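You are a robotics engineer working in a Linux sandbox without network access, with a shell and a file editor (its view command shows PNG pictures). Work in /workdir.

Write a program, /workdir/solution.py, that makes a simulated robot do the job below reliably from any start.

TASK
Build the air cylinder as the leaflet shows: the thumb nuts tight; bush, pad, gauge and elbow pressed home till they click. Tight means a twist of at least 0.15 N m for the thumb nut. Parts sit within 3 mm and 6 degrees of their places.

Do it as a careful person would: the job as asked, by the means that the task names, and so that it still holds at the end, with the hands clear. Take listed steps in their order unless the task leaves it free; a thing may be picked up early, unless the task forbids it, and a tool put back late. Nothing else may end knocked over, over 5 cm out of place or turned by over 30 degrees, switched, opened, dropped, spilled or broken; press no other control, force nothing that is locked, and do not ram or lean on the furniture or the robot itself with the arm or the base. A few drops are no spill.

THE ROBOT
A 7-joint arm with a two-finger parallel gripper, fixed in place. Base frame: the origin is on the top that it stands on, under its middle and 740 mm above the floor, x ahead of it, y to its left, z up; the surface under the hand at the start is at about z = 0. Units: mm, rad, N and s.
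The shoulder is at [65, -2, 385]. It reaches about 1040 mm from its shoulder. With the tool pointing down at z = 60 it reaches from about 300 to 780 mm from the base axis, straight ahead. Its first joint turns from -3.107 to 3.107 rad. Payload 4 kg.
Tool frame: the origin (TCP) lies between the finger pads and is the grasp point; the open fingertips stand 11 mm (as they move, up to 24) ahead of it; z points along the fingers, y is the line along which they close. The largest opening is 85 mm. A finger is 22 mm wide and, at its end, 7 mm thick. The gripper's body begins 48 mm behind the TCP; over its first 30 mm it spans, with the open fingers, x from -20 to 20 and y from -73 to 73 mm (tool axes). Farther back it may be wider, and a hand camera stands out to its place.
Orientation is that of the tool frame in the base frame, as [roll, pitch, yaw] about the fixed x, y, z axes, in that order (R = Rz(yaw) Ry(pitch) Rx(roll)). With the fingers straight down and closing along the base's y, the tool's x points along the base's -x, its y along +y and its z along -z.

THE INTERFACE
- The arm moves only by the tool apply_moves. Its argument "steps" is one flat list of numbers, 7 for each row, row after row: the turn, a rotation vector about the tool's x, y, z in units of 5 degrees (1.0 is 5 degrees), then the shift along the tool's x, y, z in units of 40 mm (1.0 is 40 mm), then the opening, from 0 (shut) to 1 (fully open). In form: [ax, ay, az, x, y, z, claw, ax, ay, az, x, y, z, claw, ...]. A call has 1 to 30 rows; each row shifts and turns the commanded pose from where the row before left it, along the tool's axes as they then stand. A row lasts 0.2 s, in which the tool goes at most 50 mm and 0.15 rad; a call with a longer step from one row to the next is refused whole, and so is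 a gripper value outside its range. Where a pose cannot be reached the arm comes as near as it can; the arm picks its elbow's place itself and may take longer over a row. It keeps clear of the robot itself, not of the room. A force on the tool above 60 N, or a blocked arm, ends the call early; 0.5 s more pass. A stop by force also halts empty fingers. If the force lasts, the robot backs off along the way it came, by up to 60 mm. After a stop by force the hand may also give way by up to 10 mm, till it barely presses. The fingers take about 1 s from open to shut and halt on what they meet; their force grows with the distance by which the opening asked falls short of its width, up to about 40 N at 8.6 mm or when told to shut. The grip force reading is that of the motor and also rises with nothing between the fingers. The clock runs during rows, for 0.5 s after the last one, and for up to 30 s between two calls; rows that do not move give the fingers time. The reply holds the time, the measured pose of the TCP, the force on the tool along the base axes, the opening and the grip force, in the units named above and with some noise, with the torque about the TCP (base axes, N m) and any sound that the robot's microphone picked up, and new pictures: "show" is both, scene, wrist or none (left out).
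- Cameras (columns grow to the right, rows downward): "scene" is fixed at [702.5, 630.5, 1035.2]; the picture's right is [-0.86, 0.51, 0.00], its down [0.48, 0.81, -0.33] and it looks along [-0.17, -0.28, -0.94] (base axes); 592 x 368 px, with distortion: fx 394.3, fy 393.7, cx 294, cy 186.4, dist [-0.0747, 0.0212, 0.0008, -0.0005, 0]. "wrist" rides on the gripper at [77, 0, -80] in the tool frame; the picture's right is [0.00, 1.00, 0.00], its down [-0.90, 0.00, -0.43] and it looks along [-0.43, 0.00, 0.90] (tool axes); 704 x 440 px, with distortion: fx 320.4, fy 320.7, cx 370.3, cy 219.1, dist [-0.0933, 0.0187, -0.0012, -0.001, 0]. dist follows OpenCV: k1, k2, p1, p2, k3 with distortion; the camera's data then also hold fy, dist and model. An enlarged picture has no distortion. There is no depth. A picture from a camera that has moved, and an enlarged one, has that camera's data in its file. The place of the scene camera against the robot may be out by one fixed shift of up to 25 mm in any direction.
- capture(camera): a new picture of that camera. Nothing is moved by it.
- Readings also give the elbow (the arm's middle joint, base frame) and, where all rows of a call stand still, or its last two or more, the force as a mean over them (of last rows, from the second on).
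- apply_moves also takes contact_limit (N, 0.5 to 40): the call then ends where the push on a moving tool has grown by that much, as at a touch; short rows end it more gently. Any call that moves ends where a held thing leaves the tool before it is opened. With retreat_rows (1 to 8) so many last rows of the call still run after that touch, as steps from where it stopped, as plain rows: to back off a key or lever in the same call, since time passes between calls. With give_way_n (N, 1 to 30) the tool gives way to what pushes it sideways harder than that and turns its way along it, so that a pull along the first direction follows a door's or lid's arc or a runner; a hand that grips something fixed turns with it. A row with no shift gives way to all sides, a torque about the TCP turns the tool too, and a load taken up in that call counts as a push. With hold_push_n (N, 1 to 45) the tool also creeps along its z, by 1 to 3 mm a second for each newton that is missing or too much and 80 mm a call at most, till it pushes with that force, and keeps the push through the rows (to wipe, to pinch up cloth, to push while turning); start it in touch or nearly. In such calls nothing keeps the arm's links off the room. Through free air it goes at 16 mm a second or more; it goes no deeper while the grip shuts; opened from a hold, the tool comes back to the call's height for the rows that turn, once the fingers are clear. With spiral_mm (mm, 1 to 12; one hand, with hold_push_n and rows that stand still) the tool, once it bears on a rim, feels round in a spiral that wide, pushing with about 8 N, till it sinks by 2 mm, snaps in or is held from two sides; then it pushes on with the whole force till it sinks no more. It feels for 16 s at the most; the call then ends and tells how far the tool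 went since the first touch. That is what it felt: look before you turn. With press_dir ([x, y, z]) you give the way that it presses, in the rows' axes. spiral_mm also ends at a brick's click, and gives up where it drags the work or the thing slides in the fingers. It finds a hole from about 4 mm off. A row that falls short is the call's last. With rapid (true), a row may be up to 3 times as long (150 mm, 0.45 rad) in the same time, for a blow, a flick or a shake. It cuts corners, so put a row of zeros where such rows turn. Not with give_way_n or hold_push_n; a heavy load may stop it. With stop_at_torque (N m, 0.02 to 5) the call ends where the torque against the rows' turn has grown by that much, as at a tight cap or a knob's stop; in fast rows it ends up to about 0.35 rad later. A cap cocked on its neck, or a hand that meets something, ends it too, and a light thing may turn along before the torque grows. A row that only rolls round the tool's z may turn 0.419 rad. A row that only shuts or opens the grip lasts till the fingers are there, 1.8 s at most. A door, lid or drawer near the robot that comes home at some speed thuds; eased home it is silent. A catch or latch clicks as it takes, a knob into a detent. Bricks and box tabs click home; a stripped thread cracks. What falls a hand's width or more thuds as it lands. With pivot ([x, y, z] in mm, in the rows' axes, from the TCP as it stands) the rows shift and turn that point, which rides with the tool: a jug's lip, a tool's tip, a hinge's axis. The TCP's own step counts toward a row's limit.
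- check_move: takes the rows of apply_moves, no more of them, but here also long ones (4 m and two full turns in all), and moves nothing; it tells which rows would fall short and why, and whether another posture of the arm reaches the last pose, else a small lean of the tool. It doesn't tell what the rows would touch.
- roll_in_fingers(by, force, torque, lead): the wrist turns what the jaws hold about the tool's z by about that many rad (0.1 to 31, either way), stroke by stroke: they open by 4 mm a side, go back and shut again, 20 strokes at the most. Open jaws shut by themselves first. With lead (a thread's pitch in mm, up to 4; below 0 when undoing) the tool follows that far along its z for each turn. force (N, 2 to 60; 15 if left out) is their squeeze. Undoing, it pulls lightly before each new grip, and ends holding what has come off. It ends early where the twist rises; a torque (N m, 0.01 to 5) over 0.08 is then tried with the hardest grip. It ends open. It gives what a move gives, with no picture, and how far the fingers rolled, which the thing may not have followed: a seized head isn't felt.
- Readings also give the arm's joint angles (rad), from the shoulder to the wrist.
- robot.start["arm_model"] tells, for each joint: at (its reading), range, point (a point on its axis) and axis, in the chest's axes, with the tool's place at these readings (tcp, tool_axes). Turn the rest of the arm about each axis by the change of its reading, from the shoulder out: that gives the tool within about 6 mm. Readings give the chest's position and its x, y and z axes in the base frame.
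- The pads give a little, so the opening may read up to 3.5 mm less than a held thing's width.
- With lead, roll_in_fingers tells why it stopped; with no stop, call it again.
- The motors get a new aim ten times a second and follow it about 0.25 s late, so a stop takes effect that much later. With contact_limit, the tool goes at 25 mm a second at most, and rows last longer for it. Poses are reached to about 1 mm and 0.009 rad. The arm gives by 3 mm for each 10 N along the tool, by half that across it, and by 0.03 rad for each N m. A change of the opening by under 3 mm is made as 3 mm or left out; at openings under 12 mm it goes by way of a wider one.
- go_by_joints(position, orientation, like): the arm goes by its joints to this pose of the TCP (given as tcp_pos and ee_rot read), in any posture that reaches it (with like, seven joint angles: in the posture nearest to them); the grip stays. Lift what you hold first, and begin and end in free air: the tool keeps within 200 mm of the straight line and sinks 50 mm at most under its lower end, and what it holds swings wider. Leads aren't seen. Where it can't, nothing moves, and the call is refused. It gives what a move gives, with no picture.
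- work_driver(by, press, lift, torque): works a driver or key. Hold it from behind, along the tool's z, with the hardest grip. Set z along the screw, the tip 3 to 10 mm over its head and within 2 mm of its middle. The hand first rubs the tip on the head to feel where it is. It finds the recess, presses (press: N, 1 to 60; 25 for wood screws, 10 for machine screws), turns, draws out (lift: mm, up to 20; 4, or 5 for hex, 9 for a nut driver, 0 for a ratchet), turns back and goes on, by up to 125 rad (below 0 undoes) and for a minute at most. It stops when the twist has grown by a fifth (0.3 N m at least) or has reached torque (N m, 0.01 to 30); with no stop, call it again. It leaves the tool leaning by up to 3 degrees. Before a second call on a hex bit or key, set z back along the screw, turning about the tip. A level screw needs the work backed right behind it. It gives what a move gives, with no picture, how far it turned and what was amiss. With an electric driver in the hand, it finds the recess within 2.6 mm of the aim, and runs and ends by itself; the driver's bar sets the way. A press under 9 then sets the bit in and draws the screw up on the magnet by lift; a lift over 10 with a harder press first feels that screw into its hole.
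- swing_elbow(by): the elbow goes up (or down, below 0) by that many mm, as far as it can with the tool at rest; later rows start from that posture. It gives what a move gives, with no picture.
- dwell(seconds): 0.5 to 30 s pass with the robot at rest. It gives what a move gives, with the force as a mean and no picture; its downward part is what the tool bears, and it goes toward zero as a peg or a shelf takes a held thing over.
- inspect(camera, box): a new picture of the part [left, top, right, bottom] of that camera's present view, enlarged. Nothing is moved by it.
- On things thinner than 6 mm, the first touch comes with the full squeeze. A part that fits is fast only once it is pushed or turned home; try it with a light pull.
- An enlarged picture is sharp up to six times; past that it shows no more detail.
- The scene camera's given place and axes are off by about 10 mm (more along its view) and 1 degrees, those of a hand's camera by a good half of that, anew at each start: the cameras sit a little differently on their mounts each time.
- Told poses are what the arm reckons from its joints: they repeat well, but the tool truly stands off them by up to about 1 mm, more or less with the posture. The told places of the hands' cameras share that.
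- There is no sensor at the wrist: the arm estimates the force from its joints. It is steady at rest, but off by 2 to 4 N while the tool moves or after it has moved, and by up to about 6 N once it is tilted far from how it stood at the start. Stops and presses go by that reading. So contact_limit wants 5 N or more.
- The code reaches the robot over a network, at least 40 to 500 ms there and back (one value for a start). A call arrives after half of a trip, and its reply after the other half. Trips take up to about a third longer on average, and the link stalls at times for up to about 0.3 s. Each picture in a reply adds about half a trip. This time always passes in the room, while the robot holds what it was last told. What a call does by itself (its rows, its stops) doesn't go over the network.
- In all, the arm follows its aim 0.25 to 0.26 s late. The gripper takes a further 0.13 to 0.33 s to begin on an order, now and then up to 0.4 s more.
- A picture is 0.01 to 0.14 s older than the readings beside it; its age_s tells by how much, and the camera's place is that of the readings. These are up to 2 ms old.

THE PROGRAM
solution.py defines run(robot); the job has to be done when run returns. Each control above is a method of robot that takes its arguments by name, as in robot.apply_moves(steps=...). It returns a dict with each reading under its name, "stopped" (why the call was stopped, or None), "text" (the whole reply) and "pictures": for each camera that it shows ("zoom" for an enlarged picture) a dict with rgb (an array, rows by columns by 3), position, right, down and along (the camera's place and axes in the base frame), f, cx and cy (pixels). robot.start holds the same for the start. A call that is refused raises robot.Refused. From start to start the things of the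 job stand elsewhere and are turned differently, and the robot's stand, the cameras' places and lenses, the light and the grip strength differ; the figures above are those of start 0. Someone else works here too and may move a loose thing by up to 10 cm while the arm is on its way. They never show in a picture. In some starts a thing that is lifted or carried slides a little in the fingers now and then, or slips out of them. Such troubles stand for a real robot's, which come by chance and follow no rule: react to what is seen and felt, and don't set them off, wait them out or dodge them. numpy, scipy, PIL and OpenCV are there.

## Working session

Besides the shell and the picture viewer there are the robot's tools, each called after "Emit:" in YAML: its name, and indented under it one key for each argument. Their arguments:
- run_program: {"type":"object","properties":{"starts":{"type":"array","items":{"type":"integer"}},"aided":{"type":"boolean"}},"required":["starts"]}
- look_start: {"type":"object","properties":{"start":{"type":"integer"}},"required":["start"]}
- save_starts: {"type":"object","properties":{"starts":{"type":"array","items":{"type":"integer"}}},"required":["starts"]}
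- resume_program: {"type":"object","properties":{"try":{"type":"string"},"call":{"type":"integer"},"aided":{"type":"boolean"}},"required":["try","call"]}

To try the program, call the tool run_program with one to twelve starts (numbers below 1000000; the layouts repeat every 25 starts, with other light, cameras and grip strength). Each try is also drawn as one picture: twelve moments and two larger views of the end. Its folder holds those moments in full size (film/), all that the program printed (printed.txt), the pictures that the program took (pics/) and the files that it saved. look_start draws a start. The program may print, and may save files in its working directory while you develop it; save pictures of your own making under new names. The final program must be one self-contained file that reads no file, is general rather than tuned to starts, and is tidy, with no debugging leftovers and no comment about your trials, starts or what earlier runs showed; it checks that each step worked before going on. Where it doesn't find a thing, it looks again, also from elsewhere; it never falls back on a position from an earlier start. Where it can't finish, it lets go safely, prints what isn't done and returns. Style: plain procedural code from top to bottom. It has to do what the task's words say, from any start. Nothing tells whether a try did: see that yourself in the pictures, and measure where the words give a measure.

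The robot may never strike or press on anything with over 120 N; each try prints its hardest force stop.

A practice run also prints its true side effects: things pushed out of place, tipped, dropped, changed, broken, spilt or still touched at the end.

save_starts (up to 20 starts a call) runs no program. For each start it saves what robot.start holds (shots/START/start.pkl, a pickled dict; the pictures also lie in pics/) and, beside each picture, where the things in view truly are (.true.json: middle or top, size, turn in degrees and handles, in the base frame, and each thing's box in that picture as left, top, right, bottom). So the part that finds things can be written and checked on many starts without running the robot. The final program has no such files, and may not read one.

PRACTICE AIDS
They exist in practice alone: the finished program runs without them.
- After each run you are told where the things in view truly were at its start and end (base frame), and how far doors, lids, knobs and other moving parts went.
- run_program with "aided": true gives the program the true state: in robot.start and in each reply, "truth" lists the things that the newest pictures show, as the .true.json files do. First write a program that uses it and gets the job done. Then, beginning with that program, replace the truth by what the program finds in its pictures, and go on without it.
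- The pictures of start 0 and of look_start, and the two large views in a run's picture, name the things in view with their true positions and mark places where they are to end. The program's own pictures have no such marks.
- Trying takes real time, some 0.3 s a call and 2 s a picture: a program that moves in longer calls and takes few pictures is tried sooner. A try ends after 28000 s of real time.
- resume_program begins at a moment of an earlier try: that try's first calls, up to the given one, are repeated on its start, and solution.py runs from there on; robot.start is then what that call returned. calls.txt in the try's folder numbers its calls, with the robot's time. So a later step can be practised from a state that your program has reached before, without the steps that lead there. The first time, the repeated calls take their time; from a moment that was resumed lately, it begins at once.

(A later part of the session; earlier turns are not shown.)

Emit:
run_program:
  starts: [0,1,2,4,5,6,7,8,9,10,11,12]
  aided: true

```text
start 0: the program ran to its end; ended at 107 s after 47 calls; force stops 0; side effects: none; picture: runs/018_start0/film.png
truly, at the start (base frame, mm): clear barrel middle [521.0, 133.0, 35.0], turned -90.0 degrees; piston middle [798.0, 55.0, 66.0], turned -43.0 degrees; stop tube middle [876.0, 296.0, 10.0], turned 59.0 degrees; bumper ring middle [557.0, 364.0, 5.0], turned 72.0 degrees; return spring middle [696.0, 105.0, 31.0], turned -17.0 degrees; front cap middle [450.0, 405.0, 17.0], turned -122.0 degrees; thumb nut middle [532.0, 498.0, 11.0], turned -58.0 degrees; thumb nut middle [584.0, 414.0, 11.0], turned 93.0 degrees; thumb nut middle [382.0, 203.0, 20.0], turned -153.0 degrees; thumb nut middle [447.0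, 147.0, 11.0], turned -96.0 degrees; guide bush middle [454.0, 207.0, 13.0], turned 7.0 degrees; rod pad middle [272.0, 97.0, 10.0], turned 77.0 degrees; small gauge middle [243.0, 315.0, 26.0], turned -80.0 degrees; port elbow middle [367.0, 111.0, 9.0], turned -49.0 degrees; nut board middle [308.0, 263.0, 11.0], turned 180.0 degrees
truly, at the end (base frame, mm): clear barrel middle [521.0, 133.0, 35.0], turned -90.0 degrees; piston middle [798.0, 55.0, 66.0], turned -43.0 degrees; stop tube middle [876.0, 296.0, 10.0], turned 59.0 degrees; bumper ring middle [557.0, 364.0, 5.0], turned 72.0 degrees; return spring middle [696.0, 105.0, 31.0], turned -17.0 degrees; front cap middle [450.0, 405.0, 17.0], turned -122.0 degrees; thumb nut middle [532.0, 498.0, 11.0], turned -58.0 degrees; thumb nut middle [584.0, 414.0, 11.0], turned 93.0 degrees; thumb nut middle [382.0, 203.0, 20.0], turned -153.0 degrees; thumb nut middle [447.0, 147.0, 11.0], turned -96.0 degrees; guide bush middle [454.0, 207.0, 13.0], turned 7.0 degrees; rod pad middle [272.0, 97.0, 10.0], turned 77.0 degrees; small gauge middle [243.0, 315.0, 26.0], turned -80.0 degrees; port elbow middle [367.0, 111.0, 9.0], turned -49.0 degrees; solenoid coil middle [959.0, 171.0, 22.0], turned 180.0 degrees; piston board middle [733.0, 222.0, 14.0], turned 172.0 degrees

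start 1: the program ran to its end; ended at 125 s after 45 calls; force stops 0; side effects: none; picture: runs/018_start1/film.png
truly, at the start (base frame, mm): clear barrel middle [399.0, 201.0, 39.0], turned 48.0 degrees; piston middle [353.0, 388.0, 66.0], turned 167.0 degrees; stop tube middle [0.0, 441.0, 10.0], turned 167.0 degrees; bumper ring middle [291.0, 392.0, 5.0], turned 119.0 degrees; return spring middle [222.0, 97.0, 22.0], turned -86.0 degrees; front cap middle [742.0, 283.0, 17.0], turned 76.0 degrees; thumb nut middle [644.0, 83.0, 11.0], turned -16.0 degrees; thumb nut middle [410.0, 386.0, 11.0], turned 82.0 degrees; thumb nut middle [362.0, 56.0, 11.0], turned 21.0 degrees; thumb nut middle [626.0, 484.0, 11.0], turned -156.0 degrees; guide bush middle [280.0, 183.0, 13.0], turned 14.0 degrees; rod pad middle [543.0, 137.0, 10.0], turned 178.0 degrees; small gauge middle [565.0, 275.0, 26.0], turned 89.0 degrees; port elbow middle [491.0, 105.0, 19.0], turned -27.0 degrees; air cylinder leaflet middle [373.0, 594.0, 133.0], turned 0.0 degrees; piston board middle [148.0, 287.0, 14.0], turned 0.0 degrees
truly, at the end (base frame, mm): clear barrel middle [399.0, 201.0, 39.0], turned 48.0 degrees; piston middle [353.0, 388.0, 66.0], turned 167.0 degrees; stop tube middle [0.0, 441.0, 10.0], turned 167.0 degrees; bumper ring middle [291.0, 392.0, 5.0], turned 119.0 degrees; return spring middle [222.0, 97.0, 22.0], turned -86.0 degrees; front cap middle [742.0, 283.0, 17.0], turned 76.0 degrees; thumb nut middle [644.0, 83.0, 11.0], turned -16.0 degrees; thumb nut middle [410.0, 386.0, 11.0], turned 82.0 degrees; thumb nut middle [362.0, 56.0, 11.0], turned 21.0 degrees; thumb nut middle [626.0, 484.0, 11.0], turned -156.0 degrees;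 guide bush middle [280.0, 183.0, 13.0], turned 14.0 degrees; rod pad middle [543.0, 137.0, 10.0], turned 178.0 degrees; small gauge middle [565.0, 275.0, 26.0], turned 89.0 degrees; port elbow middle [491.0, 105.0, 19.0], turned -27.0 degrees; solenoid coil middle [-59.0, 317.0, 22.0], turned 0.0 degrees; solenoid coil middle [-59.0, 379.0, 22.0], turned 0.0 degrees

start 2: the program ran to its end; ended at 90 s after 47 calls; force stops 0; side effects: none; picture: runs/018_start2/film.png
truly, at the start (base frame, mm): clear barrel middle [503.0, 32.0, 35.0], turned -96.0 degrees; piston middle [635.0, 248.0, 66.0], turned -49.0 degrees; stop tube middle [536.0, 270.0, 10.0], turned 8.0 degrees; bumper ring middle [464.0, 100.0, 5.0], turned -31.0 degrees; return spring middle [859.0, 243.0, 31.0], turned 125.0 degrees; front cap middle [210.0, -8.0, 18.0], turned -5.0 degrees; thumb nut middle [475.0, 209.0, 19.0], turned -41.0 degrees; thumb nut middle [372.0, 153.0, 20.0], turned -51.0 degrees; thumb nut middle [575.0, 318.0, 11.0], turned 101.0 degrees; thumb nut middle [604.0, 73.0, 11.0], turned -9.0 degrees; guide bush middle [867.0, 57.0, 13.0], turned 131.0 degrees; rod pad middle [235.0, 356.0, 10.0], turned -79.0 degrees; small gauge middle [465.0, 286.0, 17.0], turned 143.0 degrees; port elbow middle [308.0, 300.0, 9.0], turned 45.0 degrees
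truly, at the end (base frame, mm): clear barrel middle [503.0, 32.0, 35.0], turned -96.0 degrees; piston middle [635.0, 248.0, 66.0], turned -49.0 degrees; stop tube middle [536.0, 270.0, 10.0], turned 8.0 degrees; bumper ring middle [464.0, 100.0, 5.0], turned -31.0 degrees; return spring middle [859.0, 243.0, 31.0], turned 125.0 degrees; front cap middle [210.0, -8.0, 18.0], turned -5.0 degrees; thumb nut middle [475.0, 209.0, 19.0], turned -41.0 degrees; thumb nut middle [372.0, 153.0, 20.0], turned -51.0 degrees; thumb nut middle [575.0, 318.0, 11.0], turned 101.0 degrees; thumb nut middle [604.0, 73.0, 11.0], turned -9.0 degrees; guide bush middle [867.0, 57.0, 13.0], turned 131.0 degrees; rod pad middle [235.0, 356.0, 10.0], turned -79.0 degrees; small gauge middle [465.0, 286.0, 17.0], turned 143.0 degrees; port elbow middle [308.0, 300.0, 9.0], turned 45.0 degrees; solenoid coil middle [959.0, 71.0, 22.0], turned 180.0 degrees; solenoid coil middle [959.0, 133.0, 22.0], turned 180.0 degrees

start 4: the program ran to its end; ended at 98 s after 44 calls; force stops 0; side effects: none; picture: runs/018_start4/film.png
truly, at the start (base frame, mm): clear barrel middle [407.0, 53.0, 35.0], turned -34.0 degrees; piston middle [256.0, 206.0, 75.0], turned 138.0 degrees; stop tube middle [218.0, 455.0, 10.0], turned -1.0 degrees; bumper ring middle [150.0, 448.0, 5.0], turned -165.0 degrees; return spring middle [439.0, 432.0, 22.0], turned -142.0 degrees; front cap middle [601.0, 12.0, 17.0], turned 80.0 degrees; thumb nut middle [481.0, 192.0, 11.0], turned 140.0 degrees; thumb nut middle [677.0, 280.0, 20.0], turned 70.0 degrees; thumb nut middle [517.0, 385.0, 11.0], turned -130.0 degrees; thumb nut middle [557.0, 106.0, 11.0], turned 106.0 degrees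; guide bush middle [351.0, 322.0, 21.0], turned -37.0 degrees; rod pad middle [572.0, 433.0, 10.0], turned -156.0 degrees; small gauge middle [744.0, 343.0, 17.0], turned -63.0 degrees; port elbow middle [704.0, 213.0, 18.0], turned 68.0 degrees; piston board middle [198.0, 287.0, 14.0], turned 0.0 degrees; air cylinder leaflet middle [409.0, 589.0, 133.0], turned -1.0 degrees
truly, at the end (base frame, mm): clear barrel middle [407.0, 53.0, 35.0], turned -34.0 degrees; piston middle [256.0, 206.0, 75.0], turned 138.0 degrees; stop tube middle [218.0, 455.0, 10.0], turned -1.0 degrees; bumper ring middle [150.0, 448.0, 5.0], turned -165.0 degrees; return spring middle [439.0, 432.0, 22.0], turned -142.0 degrees; front cap middle [601.0, 12.0, 17.0], turned 80.0 degrees; thumb nut middle [481.0, 192.0, 11.0], turned 140.0 degrees; thumb nut middle [677.0, 280.0, 20.0], turned 70.0 degrees; thumb nut middle [517.0, 385.0, 11.0], turned -130.0 degrees; thumb nut middle [557.0, 106.0, 11.0], turned 106.0 degrees; guide bush middle [351.0, 322.0, 21.0], turned -37.0 degrees; rod pad middle [572.0, 433.0, 10.0], turned -156.0 degrees; small gauge middle [744.0, 343.0, 17.0], turned -63.0 degrees; port elbow middle [704.0, 213.0, 18.0], turned 68.0 degrees; solenoid coil middle [-9.0, 317.0, 22.0], turned 0.0 degrees; solenoid coil middle [-81.0, 317.0, 22.0], turned 0.0 degrees

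start 5: the program ran to its end; ended at 88 s after 47 calls; force stops 0; side effects: none; picture: runs/018_start5/film.png
truly, at the start (base frame, mm): clear barrel middle [188.0, 376.0, 44.0], turned -22.0 degrees; piston middle [417.0, 135.0, 66.0], turned 33.0 degrees; stop tube middle [248.0, 417.0, 19.0], turned -7.0 degrees; bumper ring middle [450.0, 435.0, 5.0], turned -19.0 degrees; return spring middle [563.0, 131.0, 22.0], turned -15.0 degrees; front cap middle [668.0, 401.0, 26.0], turned 72.0 degrees; thumb nut middle [867.0, 190.0, 11.0], turned 51.0 degrees; thumb nut middle [466.0, 305.0, 19.0], turned 88.0 degrees; thumb nut middle [639.0, 297.0, 11.0], turned 87.0 degrees; thumb nut middle [822.0, 439.0, 11.0], turned -172.0 degrees; guide bush middle [177.0, 301.0, 13.0], turned 14.0 degrees; rod pad middle [692.0, 262.0, 19.0], turned 102.0 degrees; small gauge middle [548.0, 163.0, 17.0], turned 113.0 degrees; port elbow middle [510.0, 437.0, 19.0], turned 89.0 degrees; piston board middle [283.0, 324.0, 14.0], turned 8.0 degrees; air cylinder leaflet middle [492.0, 578.0, 133.0], turned -2.0 degrees
truly, at the end (base frame, mm): clear barrel middle [188.0, 376.0, 44.0], turned -22.0 degrees; piston middle [417.0, 135.0, 66.0], turned 33.0 degrees; stop tube middle [248.0, 417.0, 19.0], turned -7.0 degrees; bumper ring middle [450.0, 435.0, 5.0], turned -19.0 degrees; return spring middle [563.0, 131.0, 22.0], turned -15.0 degrees; front cap middle [668.0, 401.0, 26.0], turned 72.0 degrees; thumb nut middle [867.0, 190.0, 11.0], turned 51.0 degrees; thumb nut middle [466.0, 305.0, 19.0], turned 88.0 degrees; thumb nut middle [639.0, 297.0, 11.0], turned 87.0 degrees; thumb nut middle [822.0, 439.0, 11.0], turned -172.0 degrees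; guide bush middle [177.0, 301.0, 13.0], turned 14.0 degrees; rod pad middle [692.0, 262.0, 19.0], turned 102.0 degrees; small gauge middle [548.0, 163.0, 17.0], turned 113.0 degrees; port elbow middle [510.0, 437.0, 19.0], turned 89.0 degrees; solenoid coil middle [19.0, 379.0, 22.0], turned 0.0 degrees; solenoid coil middle [91.0, 379.0, 22.0], turned 0.0 degrees

start 6: the program ran to its end; ended at 88 s after 47 calls; force stops 0; side effects: none; picture: runs/018_start6/film.png
truly, at the start (base frame, mm): clear barrel middle [586.0, 298.0, 35.0], turned 171.0 degrees; piston middle [633.0, 301.0, 59.0], turned 65.0 degrees; stop tube middle [564.0, 106.0, 10.0], turned 143.0 degrees; bumper ring middle [754.0, 35.0, 5.0], turned 134.0 degrees; return spring middle [598.0, 45.0, 22.0], turned 1.0 degrees; front cap middle [423.0, 248.0, 20.0], turned 85.0 degrees; thumb nut middle [466.0, 131.0, 19.0], turned -46.0 degrees; thumb nut middle [586.0, 233.0, 11.0], turned -95.0 degrees; thumb nut middle [314.0, -14.0, 11.0], turned 168.0 degrees; thumb nut middle [418.0, 109.0, 11.0], turned 130.0 degrees; guide bush middle [515.0, 15.0, 13.0], turned -63.0 degrees; rod pad middle [208.0, -47.0, 10.0], turned 40.0 degrees; small gauge middle [304.0, 302.0, 17.0], turned -141.0 degrees; port elbow middle [207.0, 304.0, 19.0], turned 42.0 degrees; nut board middle [308.0, 163.0, 11.0], turned -180.0 degrees
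truly, at the end (base frame, mm): clear barrel middle [586.0, 298.0, 35.0], turned 171.0 degrees; piston middle [633.0, 301.0, 59.0], turned 65.0 degrees; stop tube middle [564.0, 106.0, 10.0], turned 143.0 degrees; bumper ring middle [754.0, 35.0, 5.0], turned 134.0 degrees; return spring middle [598.0, 45.0, 22.0], turned 1.0 degrees; front cap middle [423.0, 248.0, 20.0], turned 85.0 degrees; thumb nut middle [466.0, 131.0, 19.0], turned -46.0 degrees; thumb nut middle [586.0, 233.0, 11.0], turned -95.0 degrees; thumb nut middle [314.0, -14.0, 11.0], turned 168.0 degrees; thumb nut middle [418.0, 109.0, 11.0], turned 130.0 degrees; guide bush middle [515.0, 15.0, 13.0], turned -63.0 degrees; rod pad middle [208.0, -47.0, 10.0], turned 40.0 degrees; small gauge middle [304.0, 302.0, 17.0], turned -141.0 degrees; port elbow middle [207.0, 304.0, 19.0], turned 42.0 degrees; piston board middle [797.0, 209.0, 14.0], turned -174.0 degrees; solenoid coil middle [959.0, 133.0, 22.0], turned 180.0 degrees

start 7: the program ran to its end; ended at 122 s after 45 calls; force stops 0; side effects: none; picture: runs/018_start7/film.png
truly, at the start (base frame, mm): clear barrel middle [294.0, -180.0, 35.0], turned 52.0 degrees; stop tube middle [559.0, -38.0, 10.0], turned -143.0 degrees; bumper ring middle [357.0, -126.0, 5.0], turned 92.0 degrees; return spring middle [494.0, -230.0, 22.0], turned -143.0 degrees; front cap middle [376.0, -283.0, 17.0], turned 136.0 degrees; thumb nut middle [862.0, -174.0, 11.0], turned 15.0 degrees; thumb nut middle [421.0, -202.0, 11.0], turned -172.0 degrees; thumb nut middle [556.0, 55.0, 11.0], turned -12.0 degrees; thumb nut middle [628.0, -52.0, 11.0], turned -161.0 degrees; guide bush middle [482.0, 138.0, 13.0], turned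 -25.0 degrees; rod pad middle [765.0, -305.0, 10.0], turned -96.0 degrees; small gauge middle [698.0, -187.0, 26.0], turned -120.0 degrees; port elbow middle [545.0, -343.0, 9.0], turned 20.0 degrees; air cylinder leaflet middle [718.0, 107.0, 133.0], turned -46.0 degrees; piston board middle [313.0, 69.0, 14.0], turned -57.0 degrees; nut board middle [657.0, -251.0, 11.0], turned -45.0 degrees
truly, at the end (base frame, mm): clear barrel middle [294.0, -180.0, 35.0], turned 52.0 degrees; piston middle [294.0, 290.0, 14.0], turned 26.0 degrees; stop tube middle [559.0, -38.0, 10.0], turned -143.0 degrees; bumper ring middle [357.0, -126.0, 5.0], turned 92.0 degrees; return spring middle [494.0, -230.0, 22.0], turned -143.0 degrees; front cap middle [376.0, -283.0, 17.0], turned 136.0 degrees; thumb nut middle [862.0, -174.0, 11.0], turned 15.0 degrees; thumb nut middle [421.0, -202.0, 11.0], turned -172.0 degrees; thumb nut middle [556.0, 55.0, 11.0], turned -12.0 degrees; thumb nut middle [628.0, -52.0, 11.0], turned -161.0 degrees; guide bush middle [482.0, 138.0, 13.0], turned -25.0 degrees; rod pad middle [765.0, -305.0, 10.0], turned -96.0 degrees; small gauge middle [698.0, -187.0, 26.0], turned -120.0 degrees; port elbow middle [545.0, -343.0, 9.0], turned 20.0 degrees; solenoid coil middle [167.0, 281.0, 22.0], turned -45.0 degrees; green coil cap middle [113.0, 247.0, 16.0], turned -45.0 degrees

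start 8: the program ran to its end; ended at 110 s after 47 calls; force stops 0; side effects: none; picture: runs/018_start8/film.png
truly, at the start (base frame, mm): clear barrel middle [491.0, -213.0, 39.0], turned 97.0 degrees; piston middle [621.0, -58.0, 66.0], turned 145.0 degrees; stop tube middle [484.0, 111.0, 10.0], turned -59.0 degrees; bumper ring middle [348.0, -142.0, 14.0], turned 128.0 degrees; return spring middle [421.0, -12.0, 31.0], turned -89.0 degrees; front cap middle [460.0, -381.0, 17.0], turned 55.0 degrees; thumb nut middle [939.0, -227.0, 11.0], turned 177.0 degrees; thumb nut middle [562.0, -401.0, 11.0], turned 90.0 degrees; thumb nut middle [664.0, -556.0, 11.0], turned 21.0 degrees; thumb nut middle [690.0, -74.0, 11.0], turned 143.0 degrees; guide bush middle [378.0, 77.0, 22.0], turned -86.0 degrees; rod pad middle [761.0, -127.0, 10.0], turned -67.0 degrees; small gauge middle [674.0, -173.0, 17.0], turned 115.0 degrees; port elbow middle [576.0, -294.0, 9.0], turned 116.0 degrees; air cylinder leaflet middle [780.0, 44.0, 133.0], turned -45.0 degrees; piston board middle [348.0, -46.0, 14.0], turned -56.0 degrees
truly, at the end (base frame, mm): clear barrel middle [491.0, -213.0, 39.0], turned 97.0 degrees; piston middle [621.0, -58.0, 66.0], turned 145.0 degrees; stop tube middle [484.0, 111.0, 10.0], turned -59.0 degrees; bumper ring middle [348.0, -142.0, 14.0], turned 128.0 degrees; return spring middle [421.0, -12.0, 31.0], turned -89.0 degrees; front cap middle [460.0, -381.0, 17.0], turned 55.0 degrees; thumb nut middle [939.0, -227.0, 11.0], turned 177.0 degrees; thumb nut middle [562.0, -401.0, 11.0], turned 90.0 degrees; thumb nut middle [664.0, -556.0, 11.0], turned 21.0 degrees; thumb nut middle [690.0, -74.0, 11.0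], turned 143.0 degrees; guide bush middle [378.0, 77.0, 22.0], turned -86.0 degrees; rod pad middle [761.0, -127.0, 10.0], turned -67.0 degrees; small gauge middle [674.0, -173.0, 17.0], turned 115.0 degrees; port elbow middle [576.0, -294.0, 9.0], turned 116.0 degrees; solenoid coil middle [281.0, 255.0, 22.0], turned -45.0 degrees; solenoid coil middle [238.0, 211.0, 22.0], turned -45.0 degrees

start 9: the program ran to its end; ended at 98 s after 47 calls; force stops 0; side effects: none; picture: runs/018_start9/film.png
truly, at the start (base frame, mm): clear barrel middle [606.0, -7.0, 35.0], turned 53.0 degrees; piston middle [474.0, 74.0, 66.0], turned -21.0 degrees; stop tube middle [300.0, 20.0, 19.0], turned -98.0 degrees; bumper ring middle [510.0, -287.0, 5.0], turned 177.0 degrees; return spring middle [439.0, -194.0, 22.0], turned -1.0 degrees; front cap middle [912.0, -233.0, 18.0], turned -12.0 degrees; thumb nut middle [716.0, -511.0, 11.0], turned -30.0 degrees; thumb nut middle [465.0, -245.0, 11.0], turned -159.0 degrees; thumb nut middle [607.0, -93.0, 11.0], turned -16.0 degrees; thumb nut middle [649.0, -220.0, 19.0], turned 117.0 degrees; guide bush middle [330.0, 66.0, 22.0], turned -21.0 degrees; rod pad middle [673.0, -288.0, 19.0], turned -138.0 degrees; small gauge middle [688.0, -172.0, 17.0], turned -163.0 degrees; port elbow middle [573.0, -444.0, 19.0], turned -143.0 degrees; piston board middle [332.0, -55.0, 14.0], turned -33.0 degrees
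truly, at the end (base frame, mm): clear barrel middle [606.0, -7.0, 35.0], turned 53.0 degrees; piston middle [474.0, 74.0, 66.0], turned -21.0 degrees; stop tube middle [300.0, 20.0, 19.0], turned -98.0 degrees; bumper ring middle [510.0, -287.0, 5.0], turned 177.0 degrees; return spring middle [439.0, -194.0, 22.0], turned -1.0 degrees; front cap middle [912.0, -233.0, 18.0], turned -12.0 degrees; thumb nut middle [716.0, -511.0, 11.0], turned -30.0 degrees; thumb nut middle [465.0, -245.0, 11.0], turned -159.0 degrees; thumb nut middle [607.0, -93.0, 11.0], turned -16.0 degrees; thumb nut middle [649.0, -220.0, 19.0], turned 117.0 degrees; guide bush middle [330.0, 66.0, 22.0], turned -21.0 degrees; rod pad middle [673.0, -288.0, 19.0], turned -138.0 degrees; small gauge middle [688.0, -172.0, 17.0], turned -163.0 degrees; port elbow middle [573.0, -444.0, 19.0], turned -143.0 degrees; solenoid coil middle [238.0, 211.0, 22.0], turned -45.0 degrees; green coil cap middle [184.0, 177.0, 16.0], turned -45.0 degrees

start 10: the program ran to its end; ended at 101 s after 44 calls; force stops 0; side effects: none; picture: runs/018_start10/film.png
truly, at the start (base frame, mm): clear barrel middle [39.0, 400.0, 40.0], turned -125.0 degrees; piston middle [285.0, 400.0, 66.0], turned 137.0 degrees; stop tube middle [213.0, 58.0, 10.0], turned -109.0 degrees; bumper ring middle [160.0, 224.0, 14.0], turned 155.0 degrees; return spring middle [297.0, 171.0, 22.0], turned -135.0 degrees; front cap middle [453.0, 133.0, 17.0], turned 93.0 degrees; thumb nut middle [357.0, 400.0, 11.0], turned 66.0 degrees; thumb nut middle [547.0, 477.0, 11.0], turned 53.0 degrees; thumb nut middle [357.0, 353.0, 11.0], turned 21.0 degrees; thumb nut middle [342.0, 193.0, 11.0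], turned 87.0 degrees; guide bush middle [157.0, 384.0, 22.0], turned 128.0 degrees; rod pad middle [607.0, 217.0, 19.0], turned -91.0 degrees; small gauge middle [429.0, 402.0, 17.0], turned -150.0 degrees; port elbow middle [302.0, 242.0, 17.0], turned 82.0 degrees; piston board middle [141.0, 293.0, 14.0], turned -1.0 degrees; air cylinder leaflet middle [296.0, 577.0, 133.0], turned 5.0 degrees
truly, at the end (base frame, mm): clear barrel middle [39.0, 400.0, 40.0], turned -125.0 degrees; piston middle [285.0, 400.0, 66.0], turned 137.0 degrees; stop tube middle [213.0, 58.0, 10.0], turned -109.0 degrees; bumper ring middle [160.0, 224.0, 14.0], turned 155.0 degrees; return spring middle [297.0, 171.0, 22.0], turned -135.0 degrees; front cap middle [453.0, 133.0, 17.0], turned 93.0 degrees; thumb nut middle [357.0, 400.0, 11.0], turned 66.0 degrees; thumb nut middle [547.0, 477.0, 11.0], turned 53.0 degrees; thumb nut middle [357.0, 353.0, 11.0], turned 21.0 degrees; thumb nut middle [342.0, 193.0, 11.0], turned 87.0 degrees; guide bush middle [157.0, 384.0, 22.0], turned 128.0 degrees; rod pad middle [607.0, 217.0, 19.0], turned -91.0 degrees; small gauge middle [429.0, 402.0, 17.0], turned -150.0 degrees; port elbow middle [302.0, 242.0, 17.0], turned 82.0 degrees; solenoid coil middle [-131.0, 317.0, 22.0], turned 0.0 degrees; bronze silencer middle [-95.0, 197.0, 29.0], turned 0.0 degrees

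start 11: the program ran to its end; ended at 100 s after 45 calls; force stops 0; side effects: none; picture: runs/018_start11/film.png
truly, at the start (base frame, mm): clear barrel middle [137.0, 543.0, 35.0], turned 41.0 degrees; piston middle [227.0, 147.0, 75.0], turned -45.0 degrees; stop tube middle [295.0, 441.0, 10.0], turned 65.0 degrees; bumper ring middle [197.0, 377.0, 10.0], turned -165.0 degrees; return spring middle [501.0, 316.0, 30.0], turned -11.0 degrees; front cap middle [563.0, 12.0, 17.0], turned -106.0 degrees; thumb nut middle [382.0, 120.0, 11.0], turned 180.0 degrees; thumb nut middle [673.0, 233.0, 20.0], turned -54.0 degrees; thumb nut middle [665.0, 277.0, 20.0], turned 165.0 degrees; thumb nut middle [451.0, 440.0, 11.0], turned 92.0 degrees; guide bush middle [495.0, 177.0, 13.0], turned -174.0 degrees; rod pad middle [506.0, 104.0, 10.0], turned 67.0 degrees; small gauge middle [394.0, 164.0, 17.0], turned -57.0 degrees; port elbow middle [774.0, 268.0, 9.0], turned 178.0 degrees; air cylinder leaflet middle [411.0, 582.0, 133.0], turned 0.0 degrees; nut board middle [633.0, 299.0, 11.0], turned 2.0 degrees
truly, at the end (base frame, mm): clear barrel middle [137.0, 543.0, 35.0], turned 41.0 degrees; piston middle [227.0, 147.0, 75.0], turned -45.0 degrees; stop tube middle [295.0, 441.0, 10.0], turned 65.0 degrees; bumper ring middle [197.0, 377.0, 10.0], turned -165.0 degrees; return spring middle [501.0, 316.0, 30.0], turned -11.0 degrees; front cap middle [563.0, 12.0, 17.0], turned -106.0 degrees; thumb nut middle [382.0, 120.0, 11.0], turned 180.0 degrees; thumb nut middle [673.0, 233.0, 20.0], turned -54.0 degrees; thumb nut middle [665.0, 277.0, 20.0], turned 165.0 degrees; thumb nut middle [451.0, 440.0, 11.0], turned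 92.0 degrees; guide bush middle [495.0, 177.0, 13.0], turned -174.0 degrees; rod pad middle [506.0, 104.0, 10.0], turned 67.0 degrees; small gauge middle [394.0, 164.0, 17.0], turned -57.0 degrees; port elbow middle [774.0, 268.0, 9.0], turned 178.0 degrees; solenoid coil middle [-81.0, 317.0, 22.0], turned 0.0 degrees; green coil cap middle [-95.0, 255.0, 16.0], turned 0.0 degrees

start 12: the program ran to its end; ended at 92 s after 47 calls; force stops 0; side effects: none; picture: runs/018_start12/film.png
truly, at the start (base frame, mm): clear barrel middle [285.0, 251.0, 44.0], turned 75.0 degrees; piston middle [469.0, 187.0, 66.0], turned -151.0 degrees; stop tube middle [176.0, 381.0, 19.0], turned -76.0 degrees; bumper ring middle [543.0, 434.0, 5.0], turned -35.0 degrees; return spring middle [239.0, 380.0, 31.0], turned 78.0 degrees; front cap middle [733.0, 73.0, 17.0], turned -75.0 degrees; thumb nut middle [564.0, 327.0, 19.0], turned 132.0 degrees; thumb nut middle [582.0, 120.0, 11.0], turned -174.0 degrees; thumb nut middle [642.0, 280.0, 11.0], turned 10.0 degrees; thumb nut middle [606.0, 401.0, 11.0], turned 152.0 degrees; guide bush middle [473.0, 385.0, 13.0], turned 172.0 degrees; rod pad middle [601.0, 231.0, 18.0], turned 131.0 degrees; small gauge middle [873.0, 284.0, 17.0], turned -57.0 degrees; port elbow middle [781.0, 295.0, 18.0], turned -154.0 degrees; solenoid coil middle [91.0, 379.0, 22.0], turned 0.0 degrees; solenoid coil middle [91.0, 317.0, 22.0], turned 0.0 degrees
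truly, at the end (base frame, mm): clear barrel middle [285.0, 251.0, 44.0], turned 75.0 degrees; piston middle [469.0, 187.0, 66.0], turned -151.0 degrees; stop tube middle [176.0, 381.0, 19.0], turned -76.0 degrees; bumper ring middle [543.0, 434.0, 5.0], turned -35.0 degrees; return spring middle [239.0, 380.0, 31.0], turned 78.0 degrees; front cap middle [733.0, 73.0, 17.0], turned -75.0 degrees; thumb nut middle [564.0, 327.0, 19.0], turned 132.0 degrees; thumb nut middle [582.0, 120.0, 11.0], turned -174.0 degrees; thumb nut middle [642.0, 280.0, 11.0], turned 10.0 degrees; thumb nut middle [606.0, 401.0, 11.0], turned 152.0 degrees; guide bush middle [473.0, 385.0, 13.0], turned 172.0 degrees; rod pad middle [601.0, 231.0, 18.0], turned 131.0 degrees; small gauge middle [873.0, 284.0, 17.0], turned -57.0 degrees; port elbow middle [781.0, 295.0, 18.0], turned -154.0 degrees; solenoid coil middle [19.0, 379.0, 22.0], turned 0.0 degrees; solenoid coil middle [19.0, 317.0, 22.0], turned 0.0 degrees
```

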